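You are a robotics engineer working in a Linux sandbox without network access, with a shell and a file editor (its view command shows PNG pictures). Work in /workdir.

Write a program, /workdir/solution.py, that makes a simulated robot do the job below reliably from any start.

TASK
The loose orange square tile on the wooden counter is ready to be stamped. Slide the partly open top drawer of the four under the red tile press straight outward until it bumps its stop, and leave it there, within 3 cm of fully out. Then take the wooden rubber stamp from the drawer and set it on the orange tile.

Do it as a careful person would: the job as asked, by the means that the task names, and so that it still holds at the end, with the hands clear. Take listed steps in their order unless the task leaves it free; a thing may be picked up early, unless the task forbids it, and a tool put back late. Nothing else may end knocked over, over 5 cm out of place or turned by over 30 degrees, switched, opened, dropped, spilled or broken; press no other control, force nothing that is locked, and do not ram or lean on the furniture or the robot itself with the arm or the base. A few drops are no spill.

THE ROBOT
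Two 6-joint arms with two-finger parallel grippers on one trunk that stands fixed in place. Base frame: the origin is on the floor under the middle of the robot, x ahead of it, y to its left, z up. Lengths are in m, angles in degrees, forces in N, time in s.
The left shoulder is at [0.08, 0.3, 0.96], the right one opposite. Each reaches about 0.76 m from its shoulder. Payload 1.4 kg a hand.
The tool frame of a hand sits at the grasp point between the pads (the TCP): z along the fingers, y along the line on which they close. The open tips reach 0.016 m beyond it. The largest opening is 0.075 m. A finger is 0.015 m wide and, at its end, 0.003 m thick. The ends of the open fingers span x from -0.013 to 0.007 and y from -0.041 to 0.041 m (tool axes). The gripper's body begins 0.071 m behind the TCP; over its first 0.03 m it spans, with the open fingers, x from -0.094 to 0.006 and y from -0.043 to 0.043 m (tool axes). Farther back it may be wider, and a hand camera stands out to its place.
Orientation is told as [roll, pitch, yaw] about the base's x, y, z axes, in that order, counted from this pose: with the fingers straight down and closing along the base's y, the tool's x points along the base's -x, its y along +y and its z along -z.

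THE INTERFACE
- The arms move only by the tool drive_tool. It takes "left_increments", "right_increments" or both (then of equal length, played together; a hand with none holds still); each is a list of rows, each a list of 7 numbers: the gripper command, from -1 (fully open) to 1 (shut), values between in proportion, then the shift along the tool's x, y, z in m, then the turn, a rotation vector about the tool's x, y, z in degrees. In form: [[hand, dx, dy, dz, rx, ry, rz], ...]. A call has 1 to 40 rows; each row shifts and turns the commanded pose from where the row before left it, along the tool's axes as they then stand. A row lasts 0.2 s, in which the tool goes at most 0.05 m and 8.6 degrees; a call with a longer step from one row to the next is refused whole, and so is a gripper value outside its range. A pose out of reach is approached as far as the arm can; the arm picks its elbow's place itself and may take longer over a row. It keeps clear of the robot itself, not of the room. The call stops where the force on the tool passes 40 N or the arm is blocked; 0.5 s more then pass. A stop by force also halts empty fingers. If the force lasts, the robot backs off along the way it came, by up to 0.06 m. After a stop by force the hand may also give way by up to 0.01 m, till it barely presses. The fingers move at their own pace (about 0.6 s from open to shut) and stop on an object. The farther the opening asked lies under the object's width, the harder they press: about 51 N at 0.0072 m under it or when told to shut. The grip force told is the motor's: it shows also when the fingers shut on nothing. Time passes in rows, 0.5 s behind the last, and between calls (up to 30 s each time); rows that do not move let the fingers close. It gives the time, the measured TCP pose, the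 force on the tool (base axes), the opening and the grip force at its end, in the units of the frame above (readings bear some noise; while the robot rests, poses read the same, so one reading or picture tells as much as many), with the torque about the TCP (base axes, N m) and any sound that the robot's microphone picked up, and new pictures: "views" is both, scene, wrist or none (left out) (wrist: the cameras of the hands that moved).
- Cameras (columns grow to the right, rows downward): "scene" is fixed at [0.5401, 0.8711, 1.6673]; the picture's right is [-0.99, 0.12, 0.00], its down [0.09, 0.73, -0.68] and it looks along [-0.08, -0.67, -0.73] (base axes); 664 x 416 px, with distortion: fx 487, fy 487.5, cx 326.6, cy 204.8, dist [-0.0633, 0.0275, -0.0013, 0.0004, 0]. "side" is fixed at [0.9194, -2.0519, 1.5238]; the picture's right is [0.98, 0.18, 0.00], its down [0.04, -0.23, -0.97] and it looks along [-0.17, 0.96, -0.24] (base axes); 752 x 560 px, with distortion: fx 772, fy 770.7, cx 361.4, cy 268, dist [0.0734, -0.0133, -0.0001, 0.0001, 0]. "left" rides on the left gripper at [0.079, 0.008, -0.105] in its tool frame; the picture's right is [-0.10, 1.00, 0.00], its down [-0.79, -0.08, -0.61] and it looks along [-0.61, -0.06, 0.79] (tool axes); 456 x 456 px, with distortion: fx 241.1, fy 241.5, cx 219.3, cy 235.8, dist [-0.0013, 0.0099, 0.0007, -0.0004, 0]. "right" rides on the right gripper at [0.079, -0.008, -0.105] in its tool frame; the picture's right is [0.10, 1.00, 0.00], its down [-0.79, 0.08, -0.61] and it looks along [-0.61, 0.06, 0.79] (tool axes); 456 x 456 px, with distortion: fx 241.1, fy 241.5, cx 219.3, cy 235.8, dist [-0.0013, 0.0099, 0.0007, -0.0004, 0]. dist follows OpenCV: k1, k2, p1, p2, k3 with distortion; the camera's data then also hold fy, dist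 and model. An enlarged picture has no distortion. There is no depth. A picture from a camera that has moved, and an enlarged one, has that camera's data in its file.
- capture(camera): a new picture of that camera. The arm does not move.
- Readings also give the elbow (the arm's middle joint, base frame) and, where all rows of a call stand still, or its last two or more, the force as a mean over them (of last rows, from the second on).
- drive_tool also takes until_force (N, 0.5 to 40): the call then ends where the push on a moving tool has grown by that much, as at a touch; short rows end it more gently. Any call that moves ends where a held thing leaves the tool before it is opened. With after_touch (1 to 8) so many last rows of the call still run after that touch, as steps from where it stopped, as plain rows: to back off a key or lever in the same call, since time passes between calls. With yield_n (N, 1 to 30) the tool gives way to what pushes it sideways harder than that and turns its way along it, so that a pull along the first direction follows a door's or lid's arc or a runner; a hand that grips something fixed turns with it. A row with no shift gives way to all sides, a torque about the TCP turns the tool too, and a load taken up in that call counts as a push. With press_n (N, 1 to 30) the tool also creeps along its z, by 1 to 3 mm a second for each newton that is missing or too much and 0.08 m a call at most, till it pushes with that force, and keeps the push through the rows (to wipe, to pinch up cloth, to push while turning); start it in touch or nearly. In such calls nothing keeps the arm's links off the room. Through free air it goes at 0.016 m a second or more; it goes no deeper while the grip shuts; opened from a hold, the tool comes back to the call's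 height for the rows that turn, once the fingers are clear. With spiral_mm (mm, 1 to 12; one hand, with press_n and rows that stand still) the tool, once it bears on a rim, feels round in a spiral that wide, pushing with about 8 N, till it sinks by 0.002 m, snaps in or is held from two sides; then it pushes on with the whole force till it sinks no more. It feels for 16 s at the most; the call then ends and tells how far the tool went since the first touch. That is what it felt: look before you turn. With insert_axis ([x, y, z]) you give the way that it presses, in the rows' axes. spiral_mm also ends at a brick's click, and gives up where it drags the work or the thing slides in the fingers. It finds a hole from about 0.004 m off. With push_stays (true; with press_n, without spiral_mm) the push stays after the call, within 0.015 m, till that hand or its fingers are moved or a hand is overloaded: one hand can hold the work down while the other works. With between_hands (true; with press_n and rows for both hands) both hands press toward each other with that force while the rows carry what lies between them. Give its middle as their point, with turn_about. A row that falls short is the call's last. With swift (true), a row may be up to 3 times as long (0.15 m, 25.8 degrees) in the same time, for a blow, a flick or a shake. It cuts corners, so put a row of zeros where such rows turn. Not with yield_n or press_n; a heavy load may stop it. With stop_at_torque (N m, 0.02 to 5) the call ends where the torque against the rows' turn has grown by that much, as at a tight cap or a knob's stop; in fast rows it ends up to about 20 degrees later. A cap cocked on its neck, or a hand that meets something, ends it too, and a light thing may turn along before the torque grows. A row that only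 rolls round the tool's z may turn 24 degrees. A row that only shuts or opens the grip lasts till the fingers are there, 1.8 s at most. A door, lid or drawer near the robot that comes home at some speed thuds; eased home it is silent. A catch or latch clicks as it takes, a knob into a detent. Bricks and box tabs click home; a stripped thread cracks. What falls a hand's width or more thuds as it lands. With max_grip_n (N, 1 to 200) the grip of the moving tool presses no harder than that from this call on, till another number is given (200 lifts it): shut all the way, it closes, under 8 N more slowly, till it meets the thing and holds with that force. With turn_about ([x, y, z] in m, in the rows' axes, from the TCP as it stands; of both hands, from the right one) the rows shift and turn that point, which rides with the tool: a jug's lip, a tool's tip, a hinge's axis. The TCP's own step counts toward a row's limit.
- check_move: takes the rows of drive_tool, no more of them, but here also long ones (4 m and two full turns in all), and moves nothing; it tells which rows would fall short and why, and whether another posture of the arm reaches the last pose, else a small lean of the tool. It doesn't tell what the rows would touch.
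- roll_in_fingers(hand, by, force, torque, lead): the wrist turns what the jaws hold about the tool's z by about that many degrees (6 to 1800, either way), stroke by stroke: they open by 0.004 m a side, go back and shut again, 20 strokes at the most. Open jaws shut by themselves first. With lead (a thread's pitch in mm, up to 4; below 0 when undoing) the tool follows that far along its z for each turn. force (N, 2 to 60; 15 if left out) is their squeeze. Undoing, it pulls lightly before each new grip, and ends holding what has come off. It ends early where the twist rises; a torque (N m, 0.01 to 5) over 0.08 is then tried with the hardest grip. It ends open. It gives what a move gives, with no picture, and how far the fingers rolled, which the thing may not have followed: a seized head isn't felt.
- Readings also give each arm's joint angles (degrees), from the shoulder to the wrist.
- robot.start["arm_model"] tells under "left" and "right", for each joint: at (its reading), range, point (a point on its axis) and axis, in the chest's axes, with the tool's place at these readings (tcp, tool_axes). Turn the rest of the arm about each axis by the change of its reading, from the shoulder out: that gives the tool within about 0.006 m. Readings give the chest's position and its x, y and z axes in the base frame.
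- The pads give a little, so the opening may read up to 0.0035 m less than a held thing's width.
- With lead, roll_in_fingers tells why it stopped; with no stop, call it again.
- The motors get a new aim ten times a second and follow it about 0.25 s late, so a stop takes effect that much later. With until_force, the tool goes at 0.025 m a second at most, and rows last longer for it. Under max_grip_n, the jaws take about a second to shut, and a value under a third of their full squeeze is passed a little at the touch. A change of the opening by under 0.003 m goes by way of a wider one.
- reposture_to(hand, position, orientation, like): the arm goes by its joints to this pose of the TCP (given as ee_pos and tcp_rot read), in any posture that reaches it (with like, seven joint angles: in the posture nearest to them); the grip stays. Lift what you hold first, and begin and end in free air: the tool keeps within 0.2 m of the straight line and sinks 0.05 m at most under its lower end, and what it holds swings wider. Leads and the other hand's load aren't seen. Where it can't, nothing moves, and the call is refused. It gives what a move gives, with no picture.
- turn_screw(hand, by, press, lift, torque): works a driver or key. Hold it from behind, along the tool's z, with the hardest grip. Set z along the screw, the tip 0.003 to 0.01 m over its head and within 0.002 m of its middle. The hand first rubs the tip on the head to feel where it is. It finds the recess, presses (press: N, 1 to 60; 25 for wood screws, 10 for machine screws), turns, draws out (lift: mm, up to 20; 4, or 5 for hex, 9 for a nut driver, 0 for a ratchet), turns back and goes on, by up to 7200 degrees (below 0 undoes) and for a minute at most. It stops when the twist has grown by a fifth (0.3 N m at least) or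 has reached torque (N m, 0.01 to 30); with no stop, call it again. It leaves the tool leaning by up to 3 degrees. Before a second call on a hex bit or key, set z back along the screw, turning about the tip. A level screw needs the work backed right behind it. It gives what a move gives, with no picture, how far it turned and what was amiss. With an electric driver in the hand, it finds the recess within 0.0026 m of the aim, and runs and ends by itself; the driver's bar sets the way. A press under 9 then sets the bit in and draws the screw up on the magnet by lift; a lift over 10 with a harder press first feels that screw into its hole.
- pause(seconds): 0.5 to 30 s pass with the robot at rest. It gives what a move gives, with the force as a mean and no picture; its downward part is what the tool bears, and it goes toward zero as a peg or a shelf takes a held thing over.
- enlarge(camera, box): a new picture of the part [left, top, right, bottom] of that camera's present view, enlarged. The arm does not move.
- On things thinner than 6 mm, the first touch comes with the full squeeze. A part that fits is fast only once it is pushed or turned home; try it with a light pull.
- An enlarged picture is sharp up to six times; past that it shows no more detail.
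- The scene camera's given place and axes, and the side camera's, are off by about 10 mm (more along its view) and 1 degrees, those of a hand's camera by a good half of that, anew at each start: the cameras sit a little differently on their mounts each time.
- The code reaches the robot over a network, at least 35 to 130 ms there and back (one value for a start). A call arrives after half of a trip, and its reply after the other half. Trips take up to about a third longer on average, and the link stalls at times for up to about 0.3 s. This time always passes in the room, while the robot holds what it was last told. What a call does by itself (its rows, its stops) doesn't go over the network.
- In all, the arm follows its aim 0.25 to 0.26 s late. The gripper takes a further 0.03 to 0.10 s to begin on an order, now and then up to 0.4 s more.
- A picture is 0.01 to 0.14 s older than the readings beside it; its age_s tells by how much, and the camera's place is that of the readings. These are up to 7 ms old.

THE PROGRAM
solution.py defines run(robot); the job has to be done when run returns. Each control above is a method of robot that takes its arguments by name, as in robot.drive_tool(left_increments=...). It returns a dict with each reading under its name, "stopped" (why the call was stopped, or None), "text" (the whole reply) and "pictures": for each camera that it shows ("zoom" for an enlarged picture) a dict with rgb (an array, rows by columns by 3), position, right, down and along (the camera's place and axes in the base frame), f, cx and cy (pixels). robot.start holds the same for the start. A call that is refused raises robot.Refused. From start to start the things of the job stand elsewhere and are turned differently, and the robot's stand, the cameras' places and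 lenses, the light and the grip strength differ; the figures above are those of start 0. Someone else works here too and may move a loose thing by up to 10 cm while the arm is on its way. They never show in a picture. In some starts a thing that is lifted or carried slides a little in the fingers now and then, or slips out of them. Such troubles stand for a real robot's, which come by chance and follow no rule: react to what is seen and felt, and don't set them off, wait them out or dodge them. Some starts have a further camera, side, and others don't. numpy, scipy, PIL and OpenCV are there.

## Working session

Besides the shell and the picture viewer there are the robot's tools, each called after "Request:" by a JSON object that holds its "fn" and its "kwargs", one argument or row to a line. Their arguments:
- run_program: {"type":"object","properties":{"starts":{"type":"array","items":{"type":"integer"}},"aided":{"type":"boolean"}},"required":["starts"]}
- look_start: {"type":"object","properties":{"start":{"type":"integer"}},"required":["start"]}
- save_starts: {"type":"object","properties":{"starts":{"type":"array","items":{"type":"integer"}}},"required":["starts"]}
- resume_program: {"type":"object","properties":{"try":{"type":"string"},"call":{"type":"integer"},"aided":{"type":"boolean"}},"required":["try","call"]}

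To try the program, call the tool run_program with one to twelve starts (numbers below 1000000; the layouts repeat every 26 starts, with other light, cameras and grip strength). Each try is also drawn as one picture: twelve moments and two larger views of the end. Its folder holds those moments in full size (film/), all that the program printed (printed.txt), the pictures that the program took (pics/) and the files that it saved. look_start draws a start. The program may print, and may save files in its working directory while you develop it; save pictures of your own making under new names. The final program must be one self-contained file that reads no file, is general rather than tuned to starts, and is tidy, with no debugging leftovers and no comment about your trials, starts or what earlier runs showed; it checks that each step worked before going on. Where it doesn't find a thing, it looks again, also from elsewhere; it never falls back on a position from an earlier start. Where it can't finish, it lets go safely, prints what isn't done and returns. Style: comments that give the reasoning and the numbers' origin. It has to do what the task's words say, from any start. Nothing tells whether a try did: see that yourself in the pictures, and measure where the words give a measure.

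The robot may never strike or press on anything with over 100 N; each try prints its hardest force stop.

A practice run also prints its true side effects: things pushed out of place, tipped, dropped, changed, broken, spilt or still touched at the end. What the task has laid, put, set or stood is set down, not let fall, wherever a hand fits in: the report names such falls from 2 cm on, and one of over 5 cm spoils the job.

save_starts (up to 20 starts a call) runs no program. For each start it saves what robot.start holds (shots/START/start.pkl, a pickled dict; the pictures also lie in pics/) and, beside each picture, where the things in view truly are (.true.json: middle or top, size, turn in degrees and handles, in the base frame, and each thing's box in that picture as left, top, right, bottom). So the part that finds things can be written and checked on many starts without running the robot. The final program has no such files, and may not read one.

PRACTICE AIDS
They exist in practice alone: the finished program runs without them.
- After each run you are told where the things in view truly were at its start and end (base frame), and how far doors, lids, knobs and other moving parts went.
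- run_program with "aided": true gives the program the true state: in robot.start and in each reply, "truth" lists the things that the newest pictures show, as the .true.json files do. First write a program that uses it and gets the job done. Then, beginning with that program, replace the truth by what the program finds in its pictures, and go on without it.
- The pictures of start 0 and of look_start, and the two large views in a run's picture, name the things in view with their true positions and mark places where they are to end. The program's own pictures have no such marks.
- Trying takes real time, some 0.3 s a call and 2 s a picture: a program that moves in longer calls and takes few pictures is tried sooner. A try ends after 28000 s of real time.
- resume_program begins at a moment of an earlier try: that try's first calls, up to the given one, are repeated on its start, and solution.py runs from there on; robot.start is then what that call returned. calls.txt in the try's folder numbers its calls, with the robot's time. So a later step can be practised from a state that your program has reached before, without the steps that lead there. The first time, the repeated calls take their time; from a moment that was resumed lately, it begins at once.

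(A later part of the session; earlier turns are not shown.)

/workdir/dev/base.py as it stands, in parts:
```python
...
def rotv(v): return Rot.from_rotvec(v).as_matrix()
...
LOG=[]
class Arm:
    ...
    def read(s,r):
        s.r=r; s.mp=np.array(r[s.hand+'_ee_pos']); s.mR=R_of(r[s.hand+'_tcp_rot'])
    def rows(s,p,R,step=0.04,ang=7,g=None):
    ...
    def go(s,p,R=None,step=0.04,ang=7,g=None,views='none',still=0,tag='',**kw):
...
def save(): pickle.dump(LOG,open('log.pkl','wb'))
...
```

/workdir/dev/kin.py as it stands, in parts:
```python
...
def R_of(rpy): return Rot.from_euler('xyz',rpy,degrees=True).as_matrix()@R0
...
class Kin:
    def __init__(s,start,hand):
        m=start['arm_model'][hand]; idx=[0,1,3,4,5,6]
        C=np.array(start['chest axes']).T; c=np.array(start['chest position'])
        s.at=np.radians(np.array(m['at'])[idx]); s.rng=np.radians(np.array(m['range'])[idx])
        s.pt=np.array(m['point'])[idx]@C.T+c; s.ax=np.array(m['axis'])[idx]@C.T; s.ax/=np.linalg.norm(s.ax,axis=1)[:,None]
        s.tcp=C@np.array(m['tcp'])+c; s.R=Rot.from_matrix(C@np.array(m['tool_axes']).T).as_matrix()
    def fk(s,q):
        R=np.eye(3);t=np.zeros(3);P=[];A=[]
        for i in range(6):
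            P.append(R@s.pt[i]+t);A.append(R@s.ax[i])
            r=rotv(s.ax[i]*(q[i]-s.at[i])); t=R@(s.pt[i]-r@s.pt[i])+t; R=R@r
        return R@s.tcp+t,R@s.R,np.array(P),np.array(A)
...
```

```bash
cd /workdir; ls runs/003_start2 runs/003_start2/pics; grep -v '^left_\|^chest\|right_elbow\|right_joint\|right_ee\|right_tcp' runs/003_start2/printed.txt | cut -c1-260; cat runs/003_start2/calls.txt | cut -c1-200
```

```text
runs/003_start2:
calls.txt
film
film.png
log.pkl
pics
printed.txt
solution.py

runs/003_start2/pics:
000_left.json
000_left.png
000_right.json
000_right.png
000_scene.json
000_scene.png
000_side.json
000_side.png
001_left.json
001_left.png
002_left.json
002_left.png
003_left.json
003_left.png
005_right.json
005_right.png
007_right.json
007_right.png
008_right.json
008_right.png
009_right.json
009_right.png
009_scene.json
009_scene.png
010_right.json
010_right.png
011_right.json
011_right.png
011_scene.json
011_scene.png
012_right.json
012_right.png
013_right.json
013_right.png
014_right.json
014_right.png
016_right.json
016_right.png
017_right.json
017_right.png
018_right.json
018_right.png
018_scene.json
018_scene.png
020_right.json
020_right.png
020_scene.json
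020_scene.png
021_left.json
021_left.png
022_left.json
022_left.png
023_left.json
023_left.png
024_left.json
024_left.png
024_scene.json
024_scene.png
025_side.json
025_side.png
L1 left t 1.6 want [0.36 0.32 1.05] got [0.3601 0.3173 1.046 ] err [ 0.0001 -0.0027 -0.004 ] rot err [0.2 0.7 0.1] F [-0.8, -0.7, -1.5] w 0.0749 q [-3.1, 4.4, 0.0, 84.0, 77.2, 89.4, -3.1] None
time_s: 1.6
right_force: [-0.4, -0.4, -0.1]
right_ft_torque: [0.0, 0.01, 0.02]
right_width: 0.075
right_grasp_force: 0.1
left joints allow a turn about the tool's z of: [120.0, -130.0]
L2 left t 2.8 want [0.42 0.3  1.15] got [0.3996 0.3067 1.117 ] err [-0.0204  0.0067 -0.033 ] rot err [-0.1  3.  -0.1] F [-4.1, 0.6, -4.1] w 0.0749 q [-1.2, 13.1, 0.0, 57.2, 87.6, 89.4, -1.3] None
L3 left t 3.5 want [0.42 0.25 1.12] got [0.3992 0.3001 1.1153] err [-0.0208  0.0501 -0.0047] rot err [-1.4 -6.6 22. ] F [1.3, 0.1, 2.2] w 0.0749 q [-0.1, 13.1, 0.0, 57.6, 87.6, 89.1, -3.0] None
L4 left t 4.9 want [0.36 0.36 1.1 ] got [0.3058 0.3797 1.08  ] err [-0.0542  0.0197 -0.02  ] rot err [-1.2 -5.  21.5] F [3.9, 0.6, 4.1] w 0.0749 q [-19.2, -7.3, 0.0, 88.0, 79.5, 88.8, 2.8] None
R1 right t 7.4 want [ 0.42 -0.2   0.95] got [ 0.4208 -0.2026  0.9496] err [ 0.0008 -0.0026 -0.0004] rot err [-0.3  0.6 -0.6] F [5.9, -0.9, 1.4] w 0.075 q [8.5, -6.3, 0.0, 128.6, 11.5, 70.6, -17.4] None
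R2 right t 10.6 want [ 0.5017 -0.1386  0.896 ] got [ 0.5017 -0.1406  0.8971] err [ 0.     -0.002   0.0011] rot err [-0.4 -0.4  0. ] F [-3.7, -0.6, 2.6] w 0.075 q [4.2, 24.7, 0.0, 122.8, -20.3, 55.8, 66.2] None
R3 right t 11.8 want [ 0.5507 -0.0896  0.856 ] got [ 0.5471 -0.092   0.8578] err [-0.0036 -0.0024  0.0018] rot err [-0.1 -0.1 -0. ] F [-6.0, -2.4, 3.3] w 0.075 q [10.2, 39.2, 0.0, 110.5, -24.7, 60.5, 70.7] None
R4 right t 12.7 want [ 0.5874 -0.0529  0.826 ] got [ 0.589  -0.0542  0.8321] err [ 0.0016 -0.0013  0.0061] rot err [ 0.1 -1.2  0.2] F [-7.1, -2.1, 3.6] w 0.0532 q [13.8, 50.8, 0.0, 96.2, -24.0, 63.3, 72.9] None
R5 right t 13.5 want [ 0.5858 -0.0516  0.8199] got [ 0.5869 -0.0538  0.8245] err [ 0.0011 -0.0022  0.0046] rot err [-0.1 -0.4  0.2] F [-1.5, -0.7, 1.6] w 0.0532 q [14.0, 51.6, 0.0, 96.2, -24.1, 63.4, 72.9] None
R6 right t 16.5 want [ 0.6225 -0.0148  0.7899] got [ 0.6243 -0.0169  0.7966] err [ 0.0018 -0.0021  0.0067] rot err [ 0.1 -1.1  0.2] F [-6.5, -3.1, 1.8] w 0.0532 q [16.9, 63.7, 0.0, 79.2, -20.5, 65.9, 74.7] None
time_s: 16.5
right_force: [-6.5, -3.1, 1.8]
right_ft_torque: [0.02, -0.08, 0.05]
right_width: 0.0532
right_grasp_force: 0.0
right joints allow a turn about the tool's z of: [40.0, -190.0]
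R7 right t 18.3 want [ 0.6225 -0.0148  0.7899] got [ 0.6278 -0.0138  0.8033] err [0.0053 0.001  0.0134] rot err [ 1.1 -1.3  0. ] F [2.7, 0.2, 1.1] w 0.0106 q [17.0, 63.7, 0.0, 78.3, -20.7, 65.6, 75.8] None
time_s: 18.3
right_force: [2.7, 0.2, 1.1]
right_mean force: [0.56, -0.38, 1.4]
right_ft_torque: [0.05, 0.16, 0.09]
right_width: 0.0106
right_grasp_force: 53.1
right joints allow a turn about the tool's z of: [40.0, -190.0]
pull right t 20.1 want [ 0.5624 -0.0749  0.7899] got [ 0.5748 -0.072   0.8026] err [0.0124 0.0029 0.0127] rot err [ 1.3 -2.6 -1.1] F [9.3, 3.6, -0.2] w 0.0106 q [12.2, 53.2, 0.0, 103.1, -35.4, 62.5, 73.5] None
time_s: 20.1
right_force: [9.3, 3.6, -0.2]
right_ft_torque: [0.24, 0.07, 0.02]
right_width: 0.0106
right_grasp_force: 53.1
right joints allow a turn about the tool's z of: [40.0, -190.0]
pull right t 21.9 want [ 0.5023 -0.135   0.7899] got [ 0.5159 -0.1326  0.8011] err [0.0136 0.0024 0.0112] rot err [ 0.8 -2.7 -1.2] F [5.2, 3.9, 0.9] w 0.0106 q [5.3, 45.2, 0.0, 122.4, -44.3, 57.0, 68.8] None
time_s: 21.9
right_force: [5.2, 3.9, 0.9]
right_ft_torque: [0.08, 0.01, -0.29]
right_width: 0.0106
right_grasp_force: 53.1
right joints allow a turn about the tool's z of: [50.0, -190.0]
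pull right t 23.7 want [ 0.4422 -0.1951  0.7899] got [ 0.4558 -0.1946  0.7991] err [0.0136 0.0005 0.0092] rot err [ 0.1 -2.5 -1.2] F [4.2, 3.1, -0.5] w 0.0106 q [-4.7, 39.0, 0.0, 137.3, -47.9, 49.3, 60.8] None
time_s: 23.7
right_force: [4.2, 3.1, -0.5]
right_ft_torque: [-0.17, 0.05, -0.51]
right_width: 0.0106
right_grasp_force: 53.2
right joints allow a turn about the tool's z of: [50.0, -180.0]
pull right t 25.4 want [ 0.3821 -0.2552  0.7899] got [ 0.3949 -0.2584  0.7972] err [ 0.0128 -0.0032  0.0073] rot err [-0.3 -2.4 -0.8] F [4.3, 2.9, 0.6] w 0.0106 q [-19.1, 33.8, 0.0, 146.5, -41.0, 38.9, 45.7] None
time_s: 25.4
right_force: [4.3, 2.9, 0.6]
right_ft_torque: [-0.14, 0.05, -0.38]
right_width: 0.0106
right_grasp_force: 52.8
right joints allow a turn about the tool's z of: [70.0, -170.0]
pull right t 28.6 want [ 0.3256 -0.3118  0.7899] got [ 0.3651 -0.2902  0.7967] err [0.0395 0.0216 0.0068] rot err [-0.2 -2.1  0. ] F [1.6, 2.4, -0.4] w 0.0106 q [-28.0, 31.4, 0.0, 146.7, -27.3, 33.4, 32.1] stopped in row 13 (right hand): the force on the tool 
time_s: 28.6
right_force: [1.6, 2.4, -0.4]
right_ft_torque: [-0.16, -0.11, -0.28]
right_width: 0.0106
right_grasp_force: 53.4
right joints allow a turn about the tool's z of: [90.0, -160.0]
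stopped in row 13 (right hand): the force on the tool changed by as much as was asked; the commanded pose now lies on the row's line, as far along as the tool got
open right t 30.4 want [ 0.3651 -0.2902  0.7967] got [ 0.3651 -0.2905  0.7966] err [ 0.     -0.0003 -0.0001] rot err [-0.1  0.1 -0.1] F [1.7, 1.0, -1.6] w 0.0526 q [-28.0, 31.4, 0.0, 146.7, -27.4, 33.5, 32.1] None
back right t 31.6 want [ 0.3406 -0.3147  0.8167] got [ 0.3394 -0.3161  0.8123] err [-0.0012 -0.0014 -0.0044] rot err [-0.8  0.9 -0.6] F [2.5, -0.6, -4.7] w 0.0526 q [-35.5, 25.1, 0.0, 145.9, -9.2, 31.6, 19.4] None
L5 left t 33.2 want [0.42 0.2  1.1 ] got [0.4009 0.2702 1.0871] err [-0.0191  0.0702 -0.0129] rot err [-1.9 -6.3 24.8] F [-3.7, 1.0, -2.7] w 0.0749 q [4.8, 15.8, 0.0, 60.6, 87.1, 90.9, 4.5] None
L6 left t 34.4 want [0.42 0.1  1.05] got [0.4444 0.18   1.0422] err [ 0.0244  0.08   -0.0078] rot err [-1.7 -5.7 24.6] F [-7.4, 3.7, -5.0] w 0.0749 q [17.3, 28.4, 0.0, 53.6, 82.7, 94.2, 16.4] None
L7 left t 35.2 want [0.5  0.05 1.02] got [0.4628 0.177  1.0414] err [-0.0372  0.127   0.0214] rot err [ -6.2 -14.1  41.8] F [-6.9, 2.0, -4.7] w 0.0749 q [17.1, 36.1, 0.0, 41.4, 87.9, 93.8, 13.6] None
L8 left t 37.8 want [0.48 0.03 1.  ] got [0.4704 0.1483 1.0157] err [-0.0096  0.1183  0.0157] rot err [ -5.6 -13.6  41.3] F [3.4, -1.7, 0.7] w 0.0749 q [24.5, 24.6, 0.0, 67.5, 72.8, 115.5, 84.8] None
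[{'name': 'top counter drawer', 'centre': [0.519, -0.094, 0.779], 'handles': [[0.345, -0.267, 0.796]], 'moves': 'slides', 'axis': [-0.71, -0.71, 0.0], 'now': 0.4747, 'shut_open': [0.0, 0.475]}, {'name': 'rubber stamp', 'centre': [0.671, 0.092, 0.795], 'size': 
1 1.6 s drive_tool
2 2.8 s drive_tool
3 3.5 s drive_tool
4 4.9 s drive_tool
5 7.4 s drive_tool
6 10.6 s drive_tool
7 11.8 s drive_tool
8 12.7 s drive_tool
9 13.5 s drive_tool
10 16.5 s drive_tool
11 18.3 s drive_tool
12 20.1 s drive_tool
13 21.9 s drive_tool
14 23.7 s drive_tool
15 25.4 s drive_tool
16 28.6 s drive_tool
17 30.4 s drive_tool
18 31.6 s drive_tool
19 33.2 s drive_tool
20 34.4 s drive_tool
21 35.2 s drive_tool
22 37.8 s drive_tool
23 37.8 s capture
```

View /workdir/runs/003_start2/film.png

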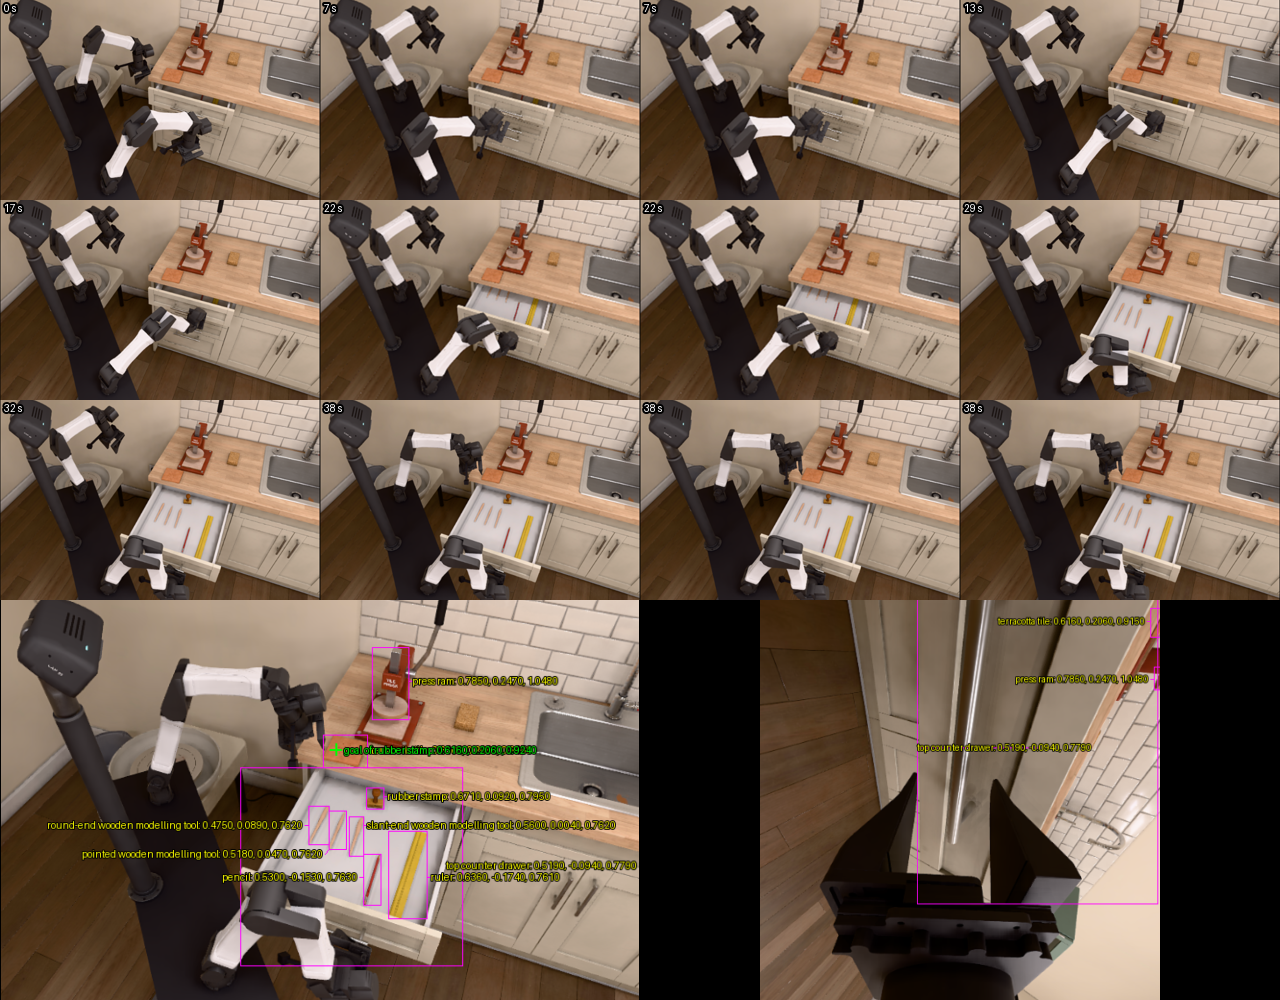

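```bash
cd /workdir; cat > dev/mont.py <<'E'
import cv2,numpy as np,sys,glob,os
def mont(files,out,cols=4,size=456):
    ims=[]
    for f in files:
        im=cv2.imread(f) if isinstance(f,str) else f
        s=size/max(im.shape[:2]); im=cv2.resize(im,None,fx=s,fy=s,interpolation=cv2.INTER_AREA if s<1 else cv2.INTER_CUBIC)
        c=np.zeros((size,size,3),np.uint8); c[:im.shape[0],:im.shape[1]]=im[:size,:size]
        if isinstance(f,str): cv2.putText(c,'/'.join(f.split('/')[-3::2])[:-4],(3,14),0,0.5,(0,255,0),1)
        ims.append(c)
    while len(ims)%cols: ims.append(ims[0]*0)
    cv2.imwrite(out,np.vstack([np.hstack(ims[i:i+cols]) for i in range(0,len(ims),cols)]))
if __name__=='__main__': mont(sys.argv[3:],'/workdir/dev/v.png',int(sys.argv[1]),int(sys.argv[2]))
E
cd runs/003_start2/pics; python3 ../../../dev/mont.py 4 456 001_left.png 002_left.png 021_left.png 022_left.png 023_left.png 024_left.png 005_right.png 007_right.png 008_right.png 009_right.png 011_right.png 012_right.png
```

```text
(no output)
```

View /workdir/dev/v.png

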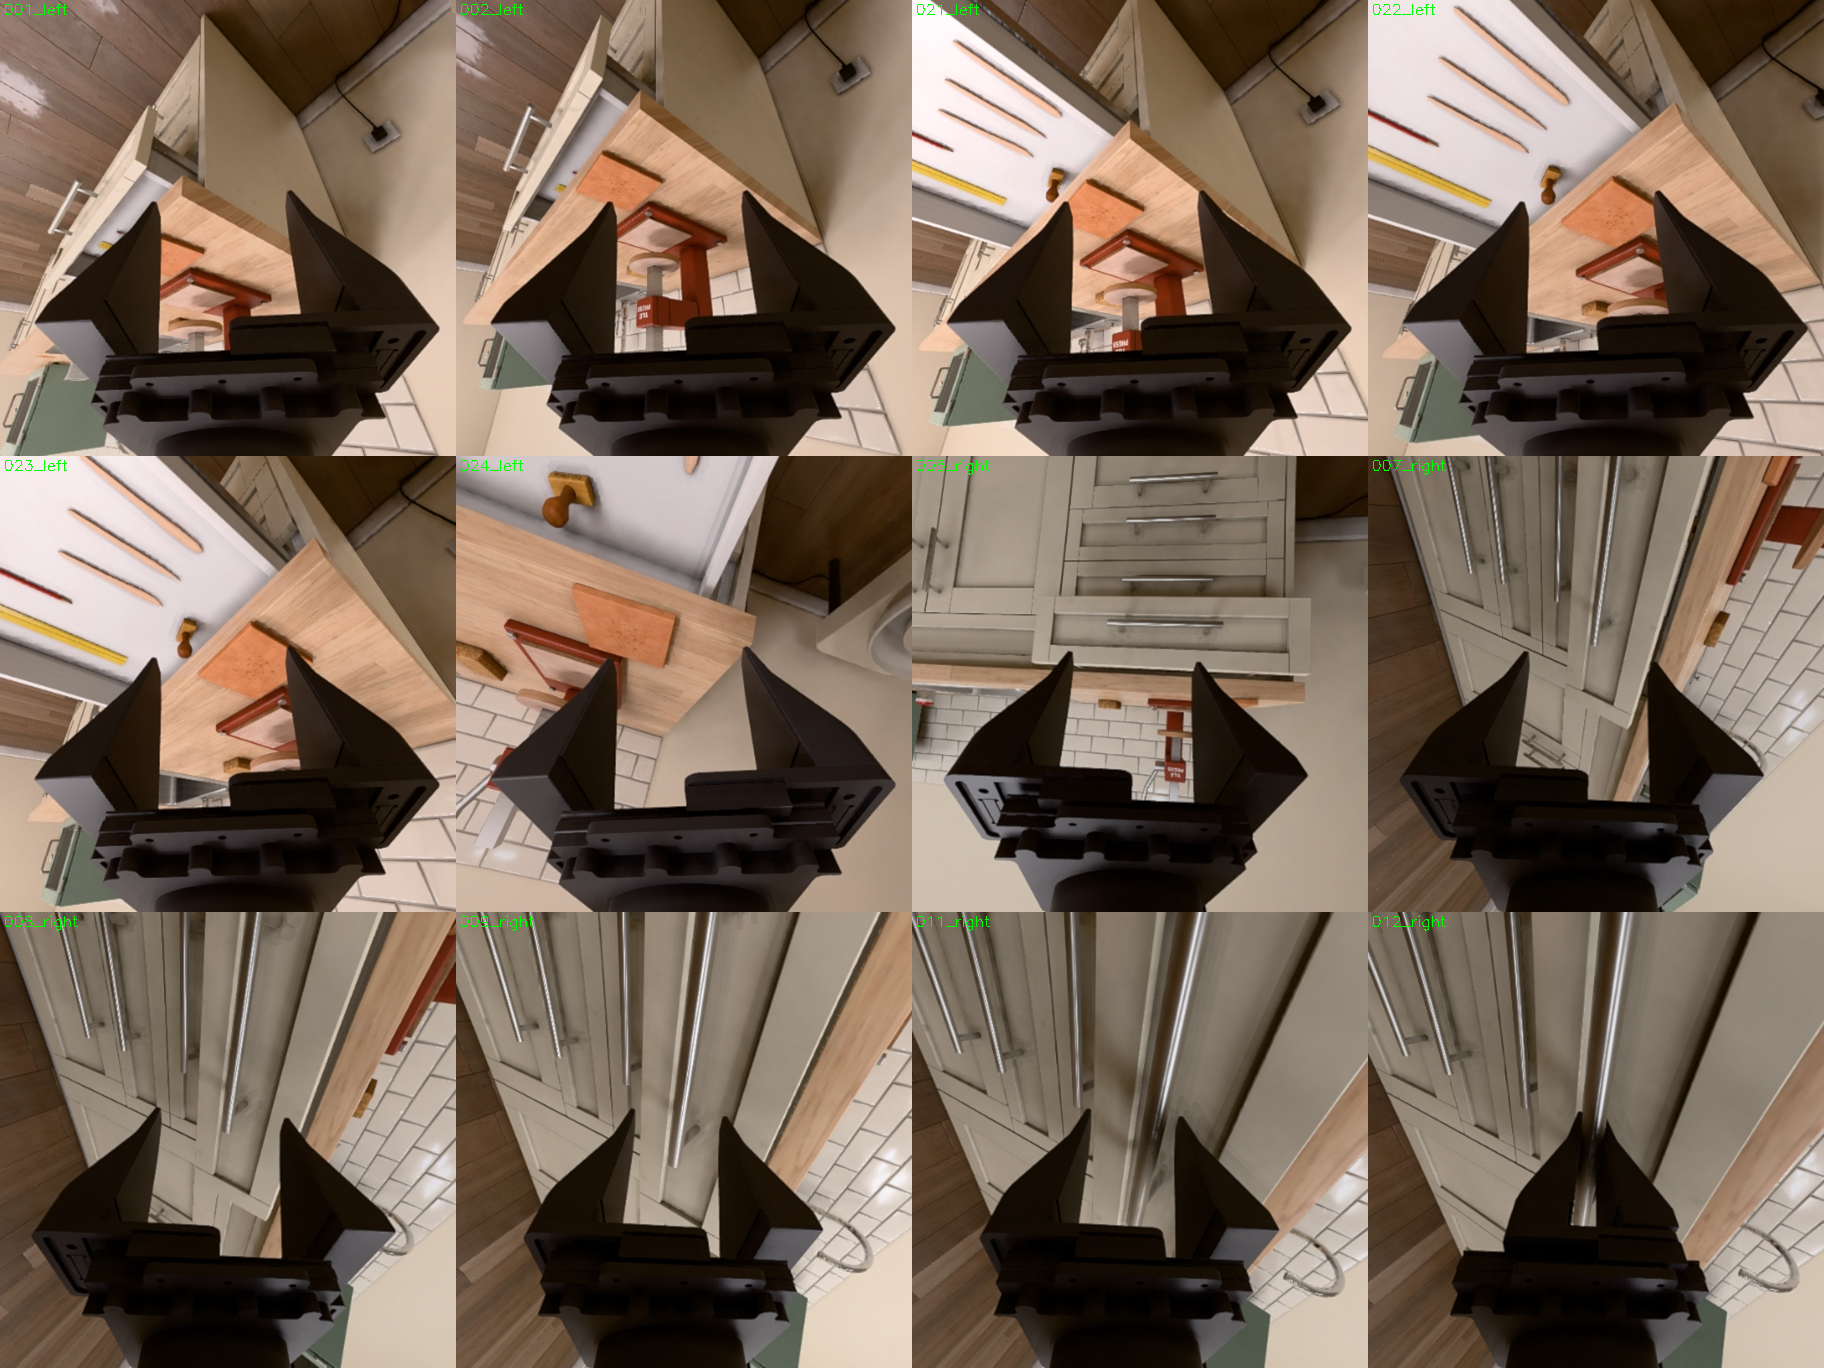

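```bash
cd /workdir; cat > dev/cam.py <<'E'
import numpy as np, cv2, pickle, json, glob
class Cam:
    def __init__(s,p):
        s.rgb=p['rgb']; s.p=np.array(p['position'],float); s.R=np.c_[p['right'],p['down'],p['along']]
        u,_,vt=np.linalg.svd(s.R); s.R=u@vt
        s.K=np.array([[p['f'],0,p['cx']],[0,p.get('fy',p['f']),p['cy']],[0,0,1.]]); s.d=np.array(p.get('dist',[0]*5),float)
    def proj(s,X):
        Y=(np.atleast_2d(X)-s.p)@s.R
        return cv2.projectPoints(Y.reshape(-1,1,3).astype(float),np.zeros(3),np.zeros(3),s.K,s.d)[0].reshape(-1,2)
    def ray(s,uv):
        n=cv2.undistortPoints(np.array(uv,float).reshape(-1,1,2),s.K,s.d).reshape(-1,2)
        r=np.c_[n,np.ones(len(n))]@s.R.T; return r/np.linalg.norm(r,axis=1)[:,None]
    def onz(s,uv,z):
        r=s.ray(uv); return s.p+r*((z-s.p[2])/r[:,2])[:,None]
def start(s): return pickle.load(open(f'/workdir/shots/{s}/start.pkl','rb'))
def things(s):
    T={}
    for f in glob.glob(f'/workdir/shots/{s}/pics/*.true.json'):
        for x in json.load(open(f))['things']: T[x['name']]=x
    return T
def origin(s):
    d=things(s)['top counter drawer']; return np.array([*(np.array(d['handles'][0][:2])+0.1*2**-.5),0])
C45=np.array([[1,-1,0],[1,1,0],[0,0,2**.5]])/2**.5
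E
cat > dev/t2.py <<'E'
import sys; sys.path.insert(0,'dev')
from kin import *; from cam import *; from mont import mont
ims=[]
for s,h in [(7,'right'),(7,'left'),(16,'right'),(24,'right'),(6,'left'),(25,'left'),(18,'right'),(0,'left'),(17,'left'),(10,'right'),(22,'left'),(9,'right')]:
    st=start(s); c=Cam(st['pictures']['scene']); p=np.array(st[h+'_ee_pos']); R=R_of(st[h+'_tcp_rot'])
    ctr=c.proj(p+R@[-0.02,0,-0.13])[0]; r=int(c.K[0,0]*0.2/np.linalg.norm(p-c.p))
    k=600/(2*r); M=np.array([[k,0,300-k*ctr[0]],[0,k,300-k*ctr[1]]])
    im=cv2.warpAffine((255*(c.rgb[:,:,::-1]/255.)**0.6).astype(np.uint8),M,(600,600),flags=cv2.INTER_CUBIC)
    def P(x): return tuple(int(v) for v in (M@np.r_[c.proj(x)[0],1]))
    def box(lo,hi,col):
        V=[p+R@[(lo,hi)[i][0],(lo,hi)[j][1],(lo,hi)[k][2]] for i in (0,1) for j in (0,1) for k in (0,1)]
        for a in range(8):
            for b in (1,2,4):
                if not a&b: cv2.line(im,P(V[a]),P(V[a|b]),col,1)
    box([-0.094,-0.043,-0.101],[0.006,0.043,-0.071],(0,255,0))
    box([-0.013,-0.041,0],[0.007,0.041,0.016],(0,255,255))
    cv2.circle(im,P(st['pictures'][h]['position']),3,(0,0,255),-1)
    K=Kin(st,h); _,_,PP,A=K.fk(K.at)
    for x in PP: cv2.circle(im,P(x),3,(255,0,0),-1)
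    cv2.putText(im,f'{s} {h}',(5,20),0,0.7,(0,0,255),2); ims.append(im)
mont(ims,'dev/v.png',4,500)
E
python3 dev/t2.py
```

```text
(no output)
```

View /workdir/dev/v.png

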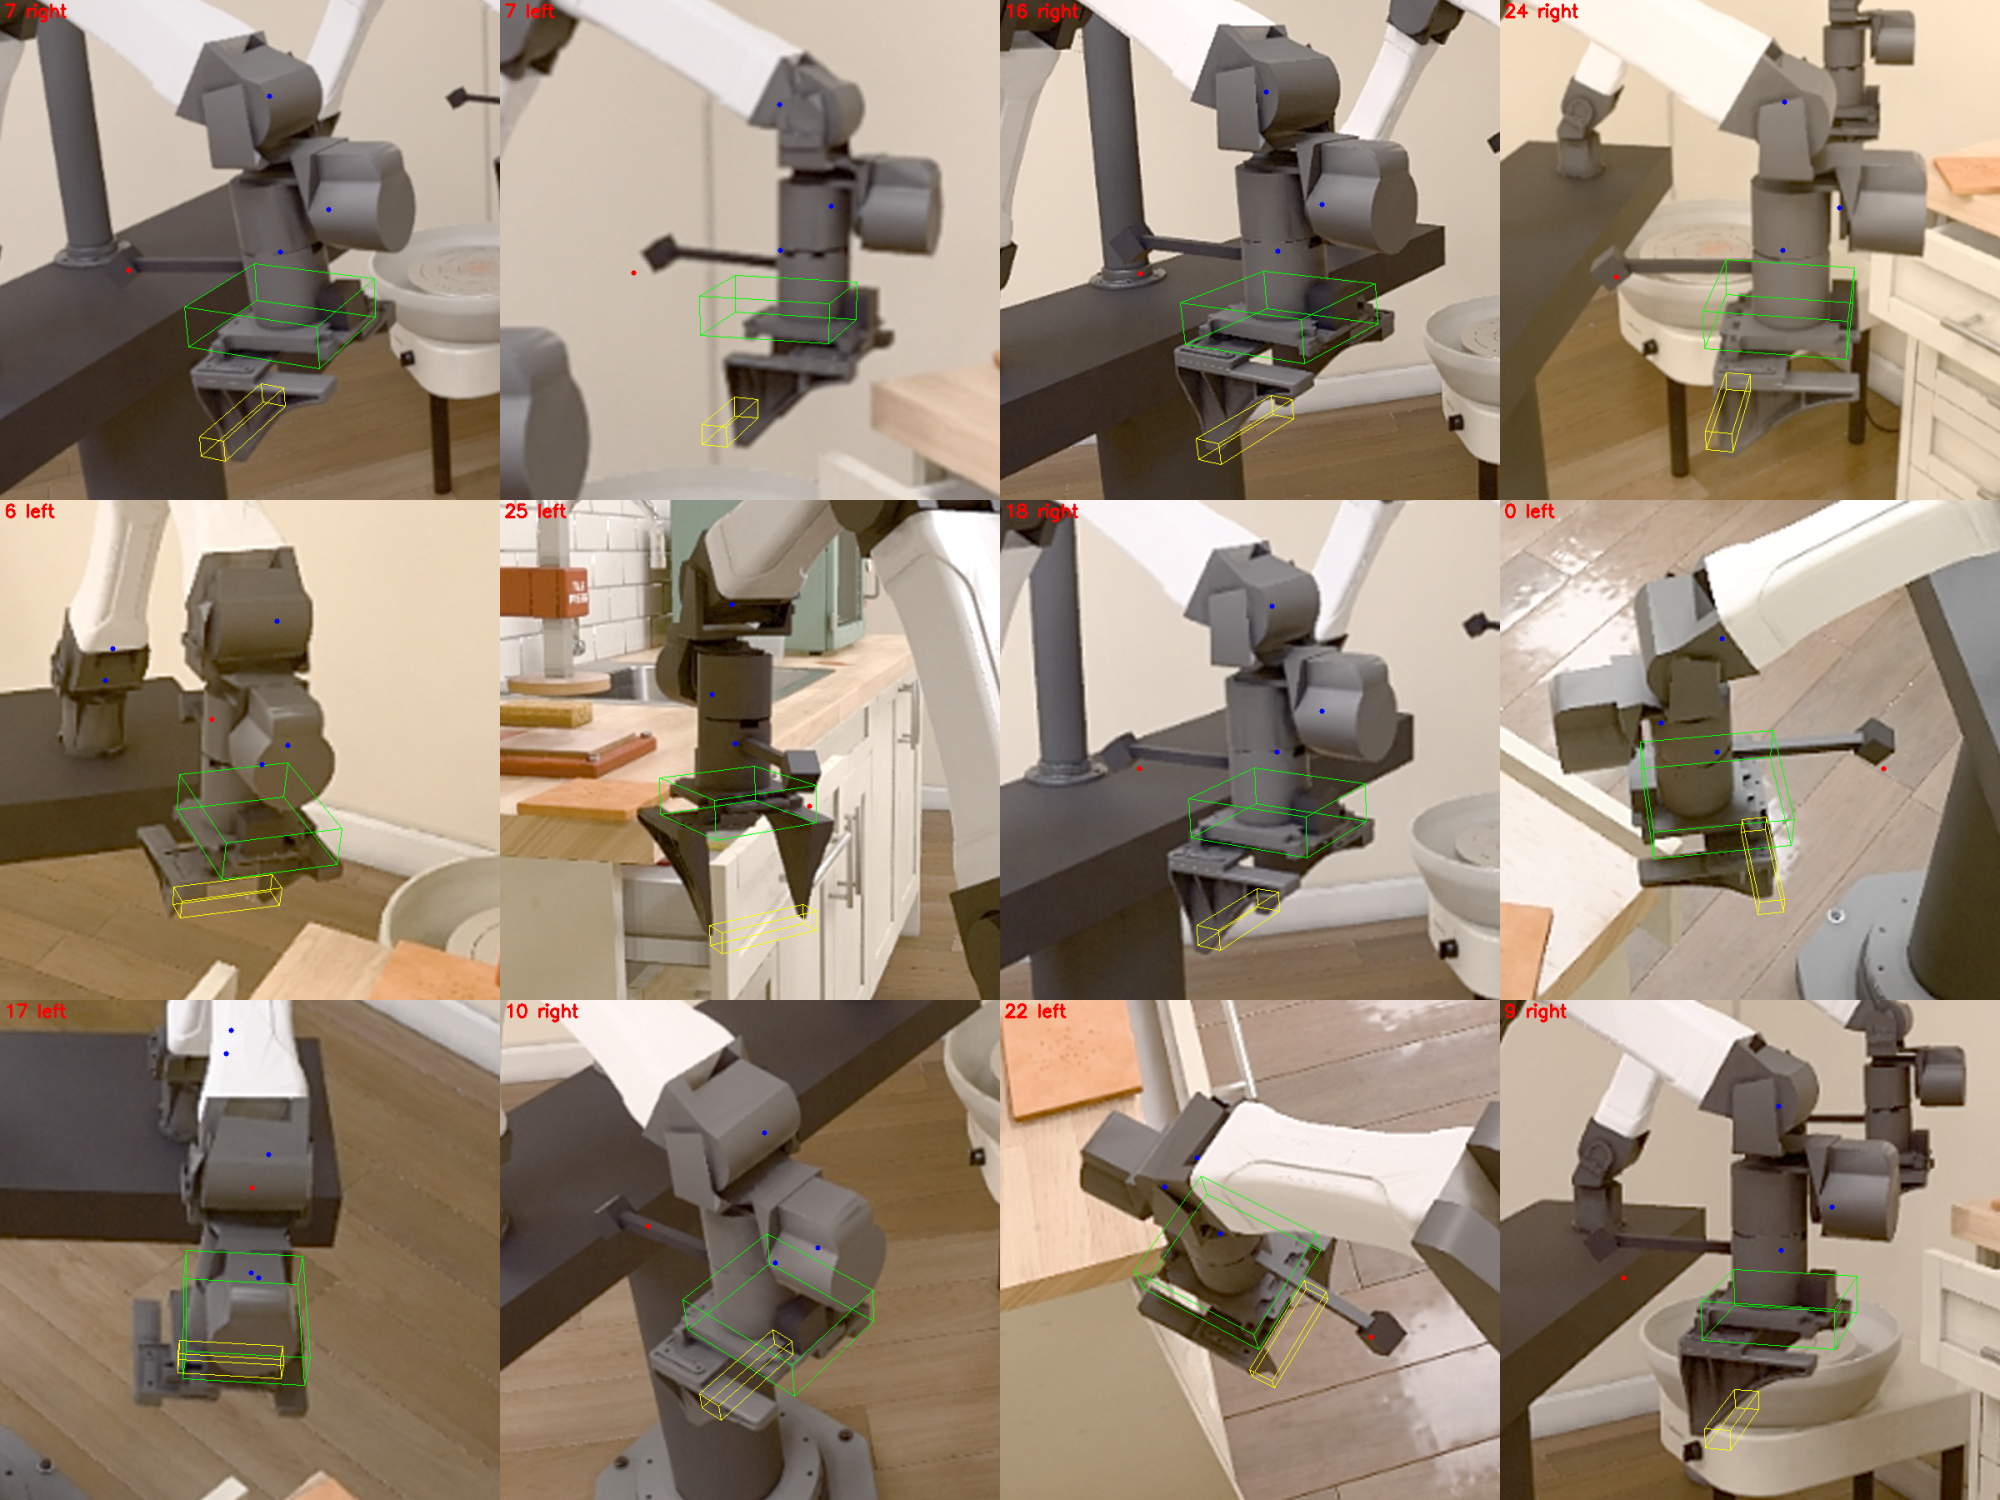

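```bash
cd /workdir; cat > dev/t3.py <<'E'
import sys; sys.path.insert(0,'dev')
from kin import *; from cam import *; from mont import mont
def ortho(c,o,plane,val,ra,rb,res=0.001,grid=True):
    a=np.arange(ra[0],ra[1],res*np.sign(ra[1]-ra[0])); b=np.arange(rb[0],rb[1],res*np.sign(rb[1]-rb[0]))
    A,B=np.meshgrid(a,b); V=np.full_like(A,val)
    X={'u':np.stack([V,A,B],-1),'z':np.stack([B,A,V],-1),'v':np.stack([A,V,B],-1)}[plane].reshape(-1,3)@C45.T+o
    uv=c.proj(X).reshape(*A.shape,2).astype(np.float32)
    im=cv2.remap(c.rgb[:,:,::-1],uv[...,0],uv[...,1],cv2.INTER_CUBIC)
    if grid:
        for t in np.arange(-2,2,0.05):
            i=np.argmin(abs(a-t))
            if abs(a[i]-t)<res: cv2.line(im,(i,0),(i,12),(0,0,255),1); cv2.putText(im,'%.2f'%t,(i-15,24),0,0.35,(255,0,0),1)
            i=np.argmin(abs(b-t))
            if abs(b[i]-t)<res: cv2.line(im,(0,i),(12,i),(0,0,255),1); cv2.putText(im,'%.2f'%t,(14,i+4),0,0.35,(255,0,0),1)
    return im
if __name__=='__main__':
    ims=[]
    for s,k in [(21,'scene'),(9,'scene'),(0,'side')]:
        ims.append(ortho(Cam(start(s)['pictures'][k]),origin(s),'u',0.035,(0.35,-0.55),(1.0,0.1),0.00135))
    for s,k in [(22,'scene'),(14,'scene'),(2,'scene')]:
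        ims.append(ortho(Cam(start(s)['pictures'][k]),origin(s),'z',0.91,(0.4,-0.5),(0.7,-0.2),0.00135))
    mont(ims,'dev/v.png',3,667)
E
python3 dev/t3.py
```

```text
(no output)
```

View /workdir/dev/v.png

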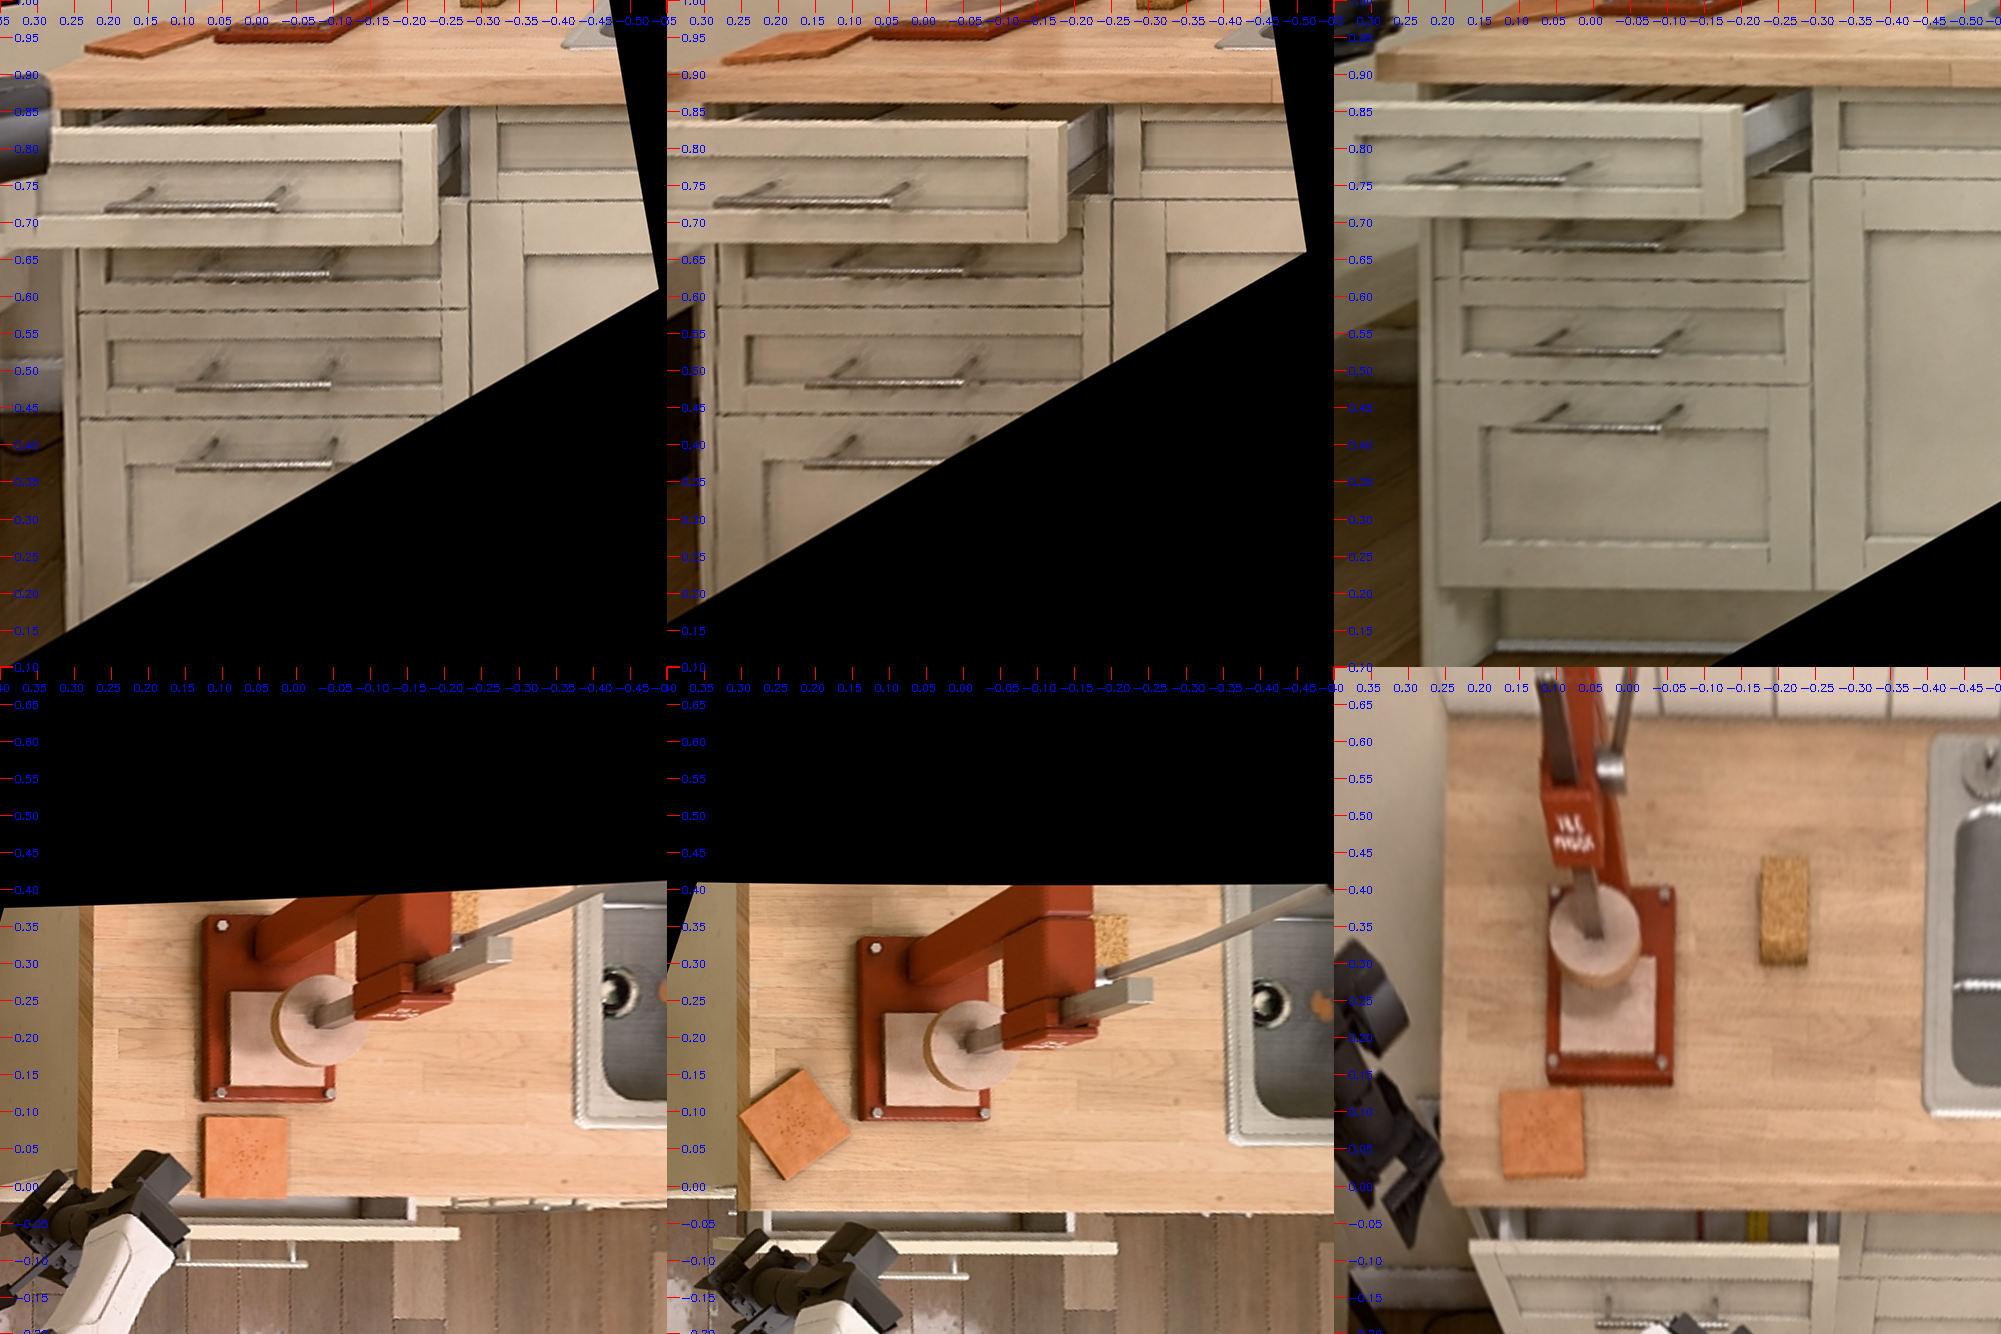

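```bash
cd /workdir; cat > dev/e2.py <<'E'
def Rz(az,pit,roll=0):
    az,pit=np.radians([az,pit]); z=np.array([np.cos(az)*np.cos(pit),np.sin(az)*np.cos(pit),-np.sin(pit)]); y=np.array([-np.sin(az),np.cos(az),0])
    return np.c_[np.cross(y,z),y,z]@rotv([0,0,np.radians(roll)])
def run(robot):
    L=Arm(robot,'left')
    s=np.array([0.671,0.092,0.815])
    def zoom(r):
        p=r['pictures']['left']; Y=np.c_[p['right'],p['down'],p['along']].T@(s-[0,0,0.02]-p['position']); u=p['f']*Y[0]/Y[2]+p['cx']; v=p['f']*Y[1]/Y[2]+p['cy']
        h=min(110,p['f']*0.07/Y[2]); z=robot.enlarge(camera='left',box=[int(max(0,u-h)),int(max(0,v-h)),int(min(455,u+h)),int(min(455,v+h))]); LOG.append(('zoom',z))
        print({k:(v if k!='rgb' else v.shape) for k,v in z['pictures']['zoom'].items()})
    try:
        R=Rz(-10,45); zoom(L.go(s-R[:,2]*0.15+[-0.02,-0.02,0.03],R,views='wrist'))
        R=Rz(-5,35); zoom(L.go(s-R[:,2]*0.12+[0,0,0.03],R,views='wrist'))
        zoom(L.go(s-R[:,2]*0.07,R,views='both',step=0.02))
        zoom(L.go(s-R[:,2]*0.035,R,views='both',step=0.02))
        LOG.append(('side',robot.capture(camera='side')))
    finally: save()
E
cat dev/base.py dev/e2.py > solution.py
```

```text
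(no output)
```

Request:
{"fn": "resume_program", "kwargs": {
  "try": "003_start2",
  "call": 22,
  "aided": true
}}

```text
start 2: the program ran to its end; ended at 45 s after 9 calls; force stops 2, the hardest at 40 N; side effects: none; picture: runs/004_start2/film.png
truly, at the start (base frame, m): top counter drawer middle [0.784, 0.171, 0.779], slid to 0.1 (shut 0.0, open 0.475); rubber stamp middle [0.936, 0.357, 0.795], turned -31.0 degrees; terracotta tile middle [0.616, 0.206, 0.915], turned 138.0 degrees; press ram middle [0.785, 0.247, 1.048], slid to -0.0 (shut 0.0, open 0.05)
truly, at the end (base frame, m): top counter drawer middle [0.519, -0.094, 0.779], slid to 0.4747 (shut 0.0, open 0.475); rubber stamp middle [0.671, 0.092, 0.795], turned -31.0 degrees; terracotta tile middle [0.616, 0.206, 0.915], turned 138.0 degrees; slant-end wooden modelling tool middle [0.56, 0.004, 0.762], turned 49.0 degrees; pointed wooden modelling tool middle [0.518, 0.047, 0.762], turned 47.0 degrees; round-end wooden modelling tool middle [0.475, 0.089, 0.762], turned 45.0 degrees; pencil middle [0.53, -0.153, 0.763], turned 48.0 degrees; ruler middle [0.636, -0.174, 0.761], turned 45.0 degrees; press ram middle [0.785, 0.247, 1.048], slid to -0.0 (shut 0.0, open 0.05); second counter drawer middle [0.854, 0.242, 0.635], slid to 0.0 (shut 0.0, open 0.475)
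truly, parts that move: top counter drawer slides from 0 (shut) to 475 (open) mm: 100 at the start, 100 to 474.7 on the way, 474.7 at the end; press ram slides from 0 (shut) to 50 (open) mm: -0 at the start, -0 to -0 on the way, -0 at the end; second counter drawer slides from 0 (shut) to 475 (open) mm: 0 at the start, 0 to 0 on the way, 0 at the end; press lever turns from 0 (shut) to 100 (open) degrees: -0 at the start, -0 to -0 on the way, -0 at the end
 left t 40.6 want [0.5465 0.0904 0.9511] got [0.5446 0.0929 0.961 ] err [-0.0019  0.0025  0.0099] rot err [-0.1 -0.8  0.9] F [-3.5, 1.9, 1.9] w 0.0749 q [25.9, 27.0, 0.0, 84.5, 24.0, 102.0, 11.8] None
{'position': array([0.4177, 0.1215, 0.9761]), 'right': array([0.2268, 0.9716, 0.0683]), 'down': array([ 0.0972, -0.0923,  0.991 ]), 'along': array([ 0.9691, -0.2181, -0.1154]), 'f': 886.1, 'cx': 177.3, 'cy': 723.7, 'age_s': 0.071, 'rgb': (456, 456, 3)}
 left t 41.6 want [0.5731 0.1006 0.9138] got [0.571  0.0992 0.9254] err [-0.0021 -0.0014  0.0116] rot err [-0.4 -0.6 -0.3] F [-0.8, -0.9, 2.4] w 0.0749 q [25.4, 28.8, 0.0, 96.3, 0.9, 106.3, 12.0] None
{'position': array([0.4417, 0.1191, 0.9182]), 'right': array([0.1468, 0.9864, 0.0741]), 'down': array([-0.0667, -0.0648,  0.9956]), 'along': array([ 0.9869, -0.1511,  0.0563]), 'f': 727.7, 'cx': 236.3, 'cy': 670.4, 'age_s': 0.077, 'rgb': (456, 456, 3)}
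 left t 43.2 want [0.6139 0.097  0.8552] got [0.5987 0.0984 0.8713] err [-0.0152  0.0014  0.0161] rot err [0.2 0.5 0.3] F [2.8, -1.6, -0.6] w 0.0749 q [24.2, 39.4, 0.0, 91.7, -4.0, 105.8, 11.5] stopped in row 4 (left hand): the force on the tool passed its limit at 40 N (the readings are from after the stop); the commanded pose is now the measured one
{'position': array([0.4692, 0.1171, 0.8665]), 'right': array([0.1378, 0.9872, 0.0807]), 'down': array([-0.0478, -0.0748,  0.996 ]), 'along': array([ 0.9893, -0.1412,  0.0369]), 'f': 650.6, 'cx': 238.1, 'cy': 484.5, 'age_s': 0.074, 'rgb': (456, 456, 3)}
 left t 44.5 want [0.6424 0.0945 0.8351] got [0.6038 0.0937 0.8666] err [-0.0386 -0.0008  0.0315] rot err [0.9 1.8 0.1] F [0.5, -1.5, -0.6] w 0.0749 q [24.5, 41.7, 0.0, 87.7, -0.8, 105.9, 11.4] stopped in row 3 (left hand): the force on the tool passed its limit at 40 N (the readings are from after the stop); the commanded pose is now the measured one
{'position': array([0.4744, 0.1128, 0.8652]), 'right': array([0.1443, 0.9854, 0.0904]), 'down': array([-0.0248, -0.0878,  0.9958]), 'along': array([ 0.9892, -0.1459,  0.0118]), 'f': 640.5, 'cx': 224.5, 'cy': 465.9, 'age_s': 0.07, 'rgb': (456, 456, 3)}
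```

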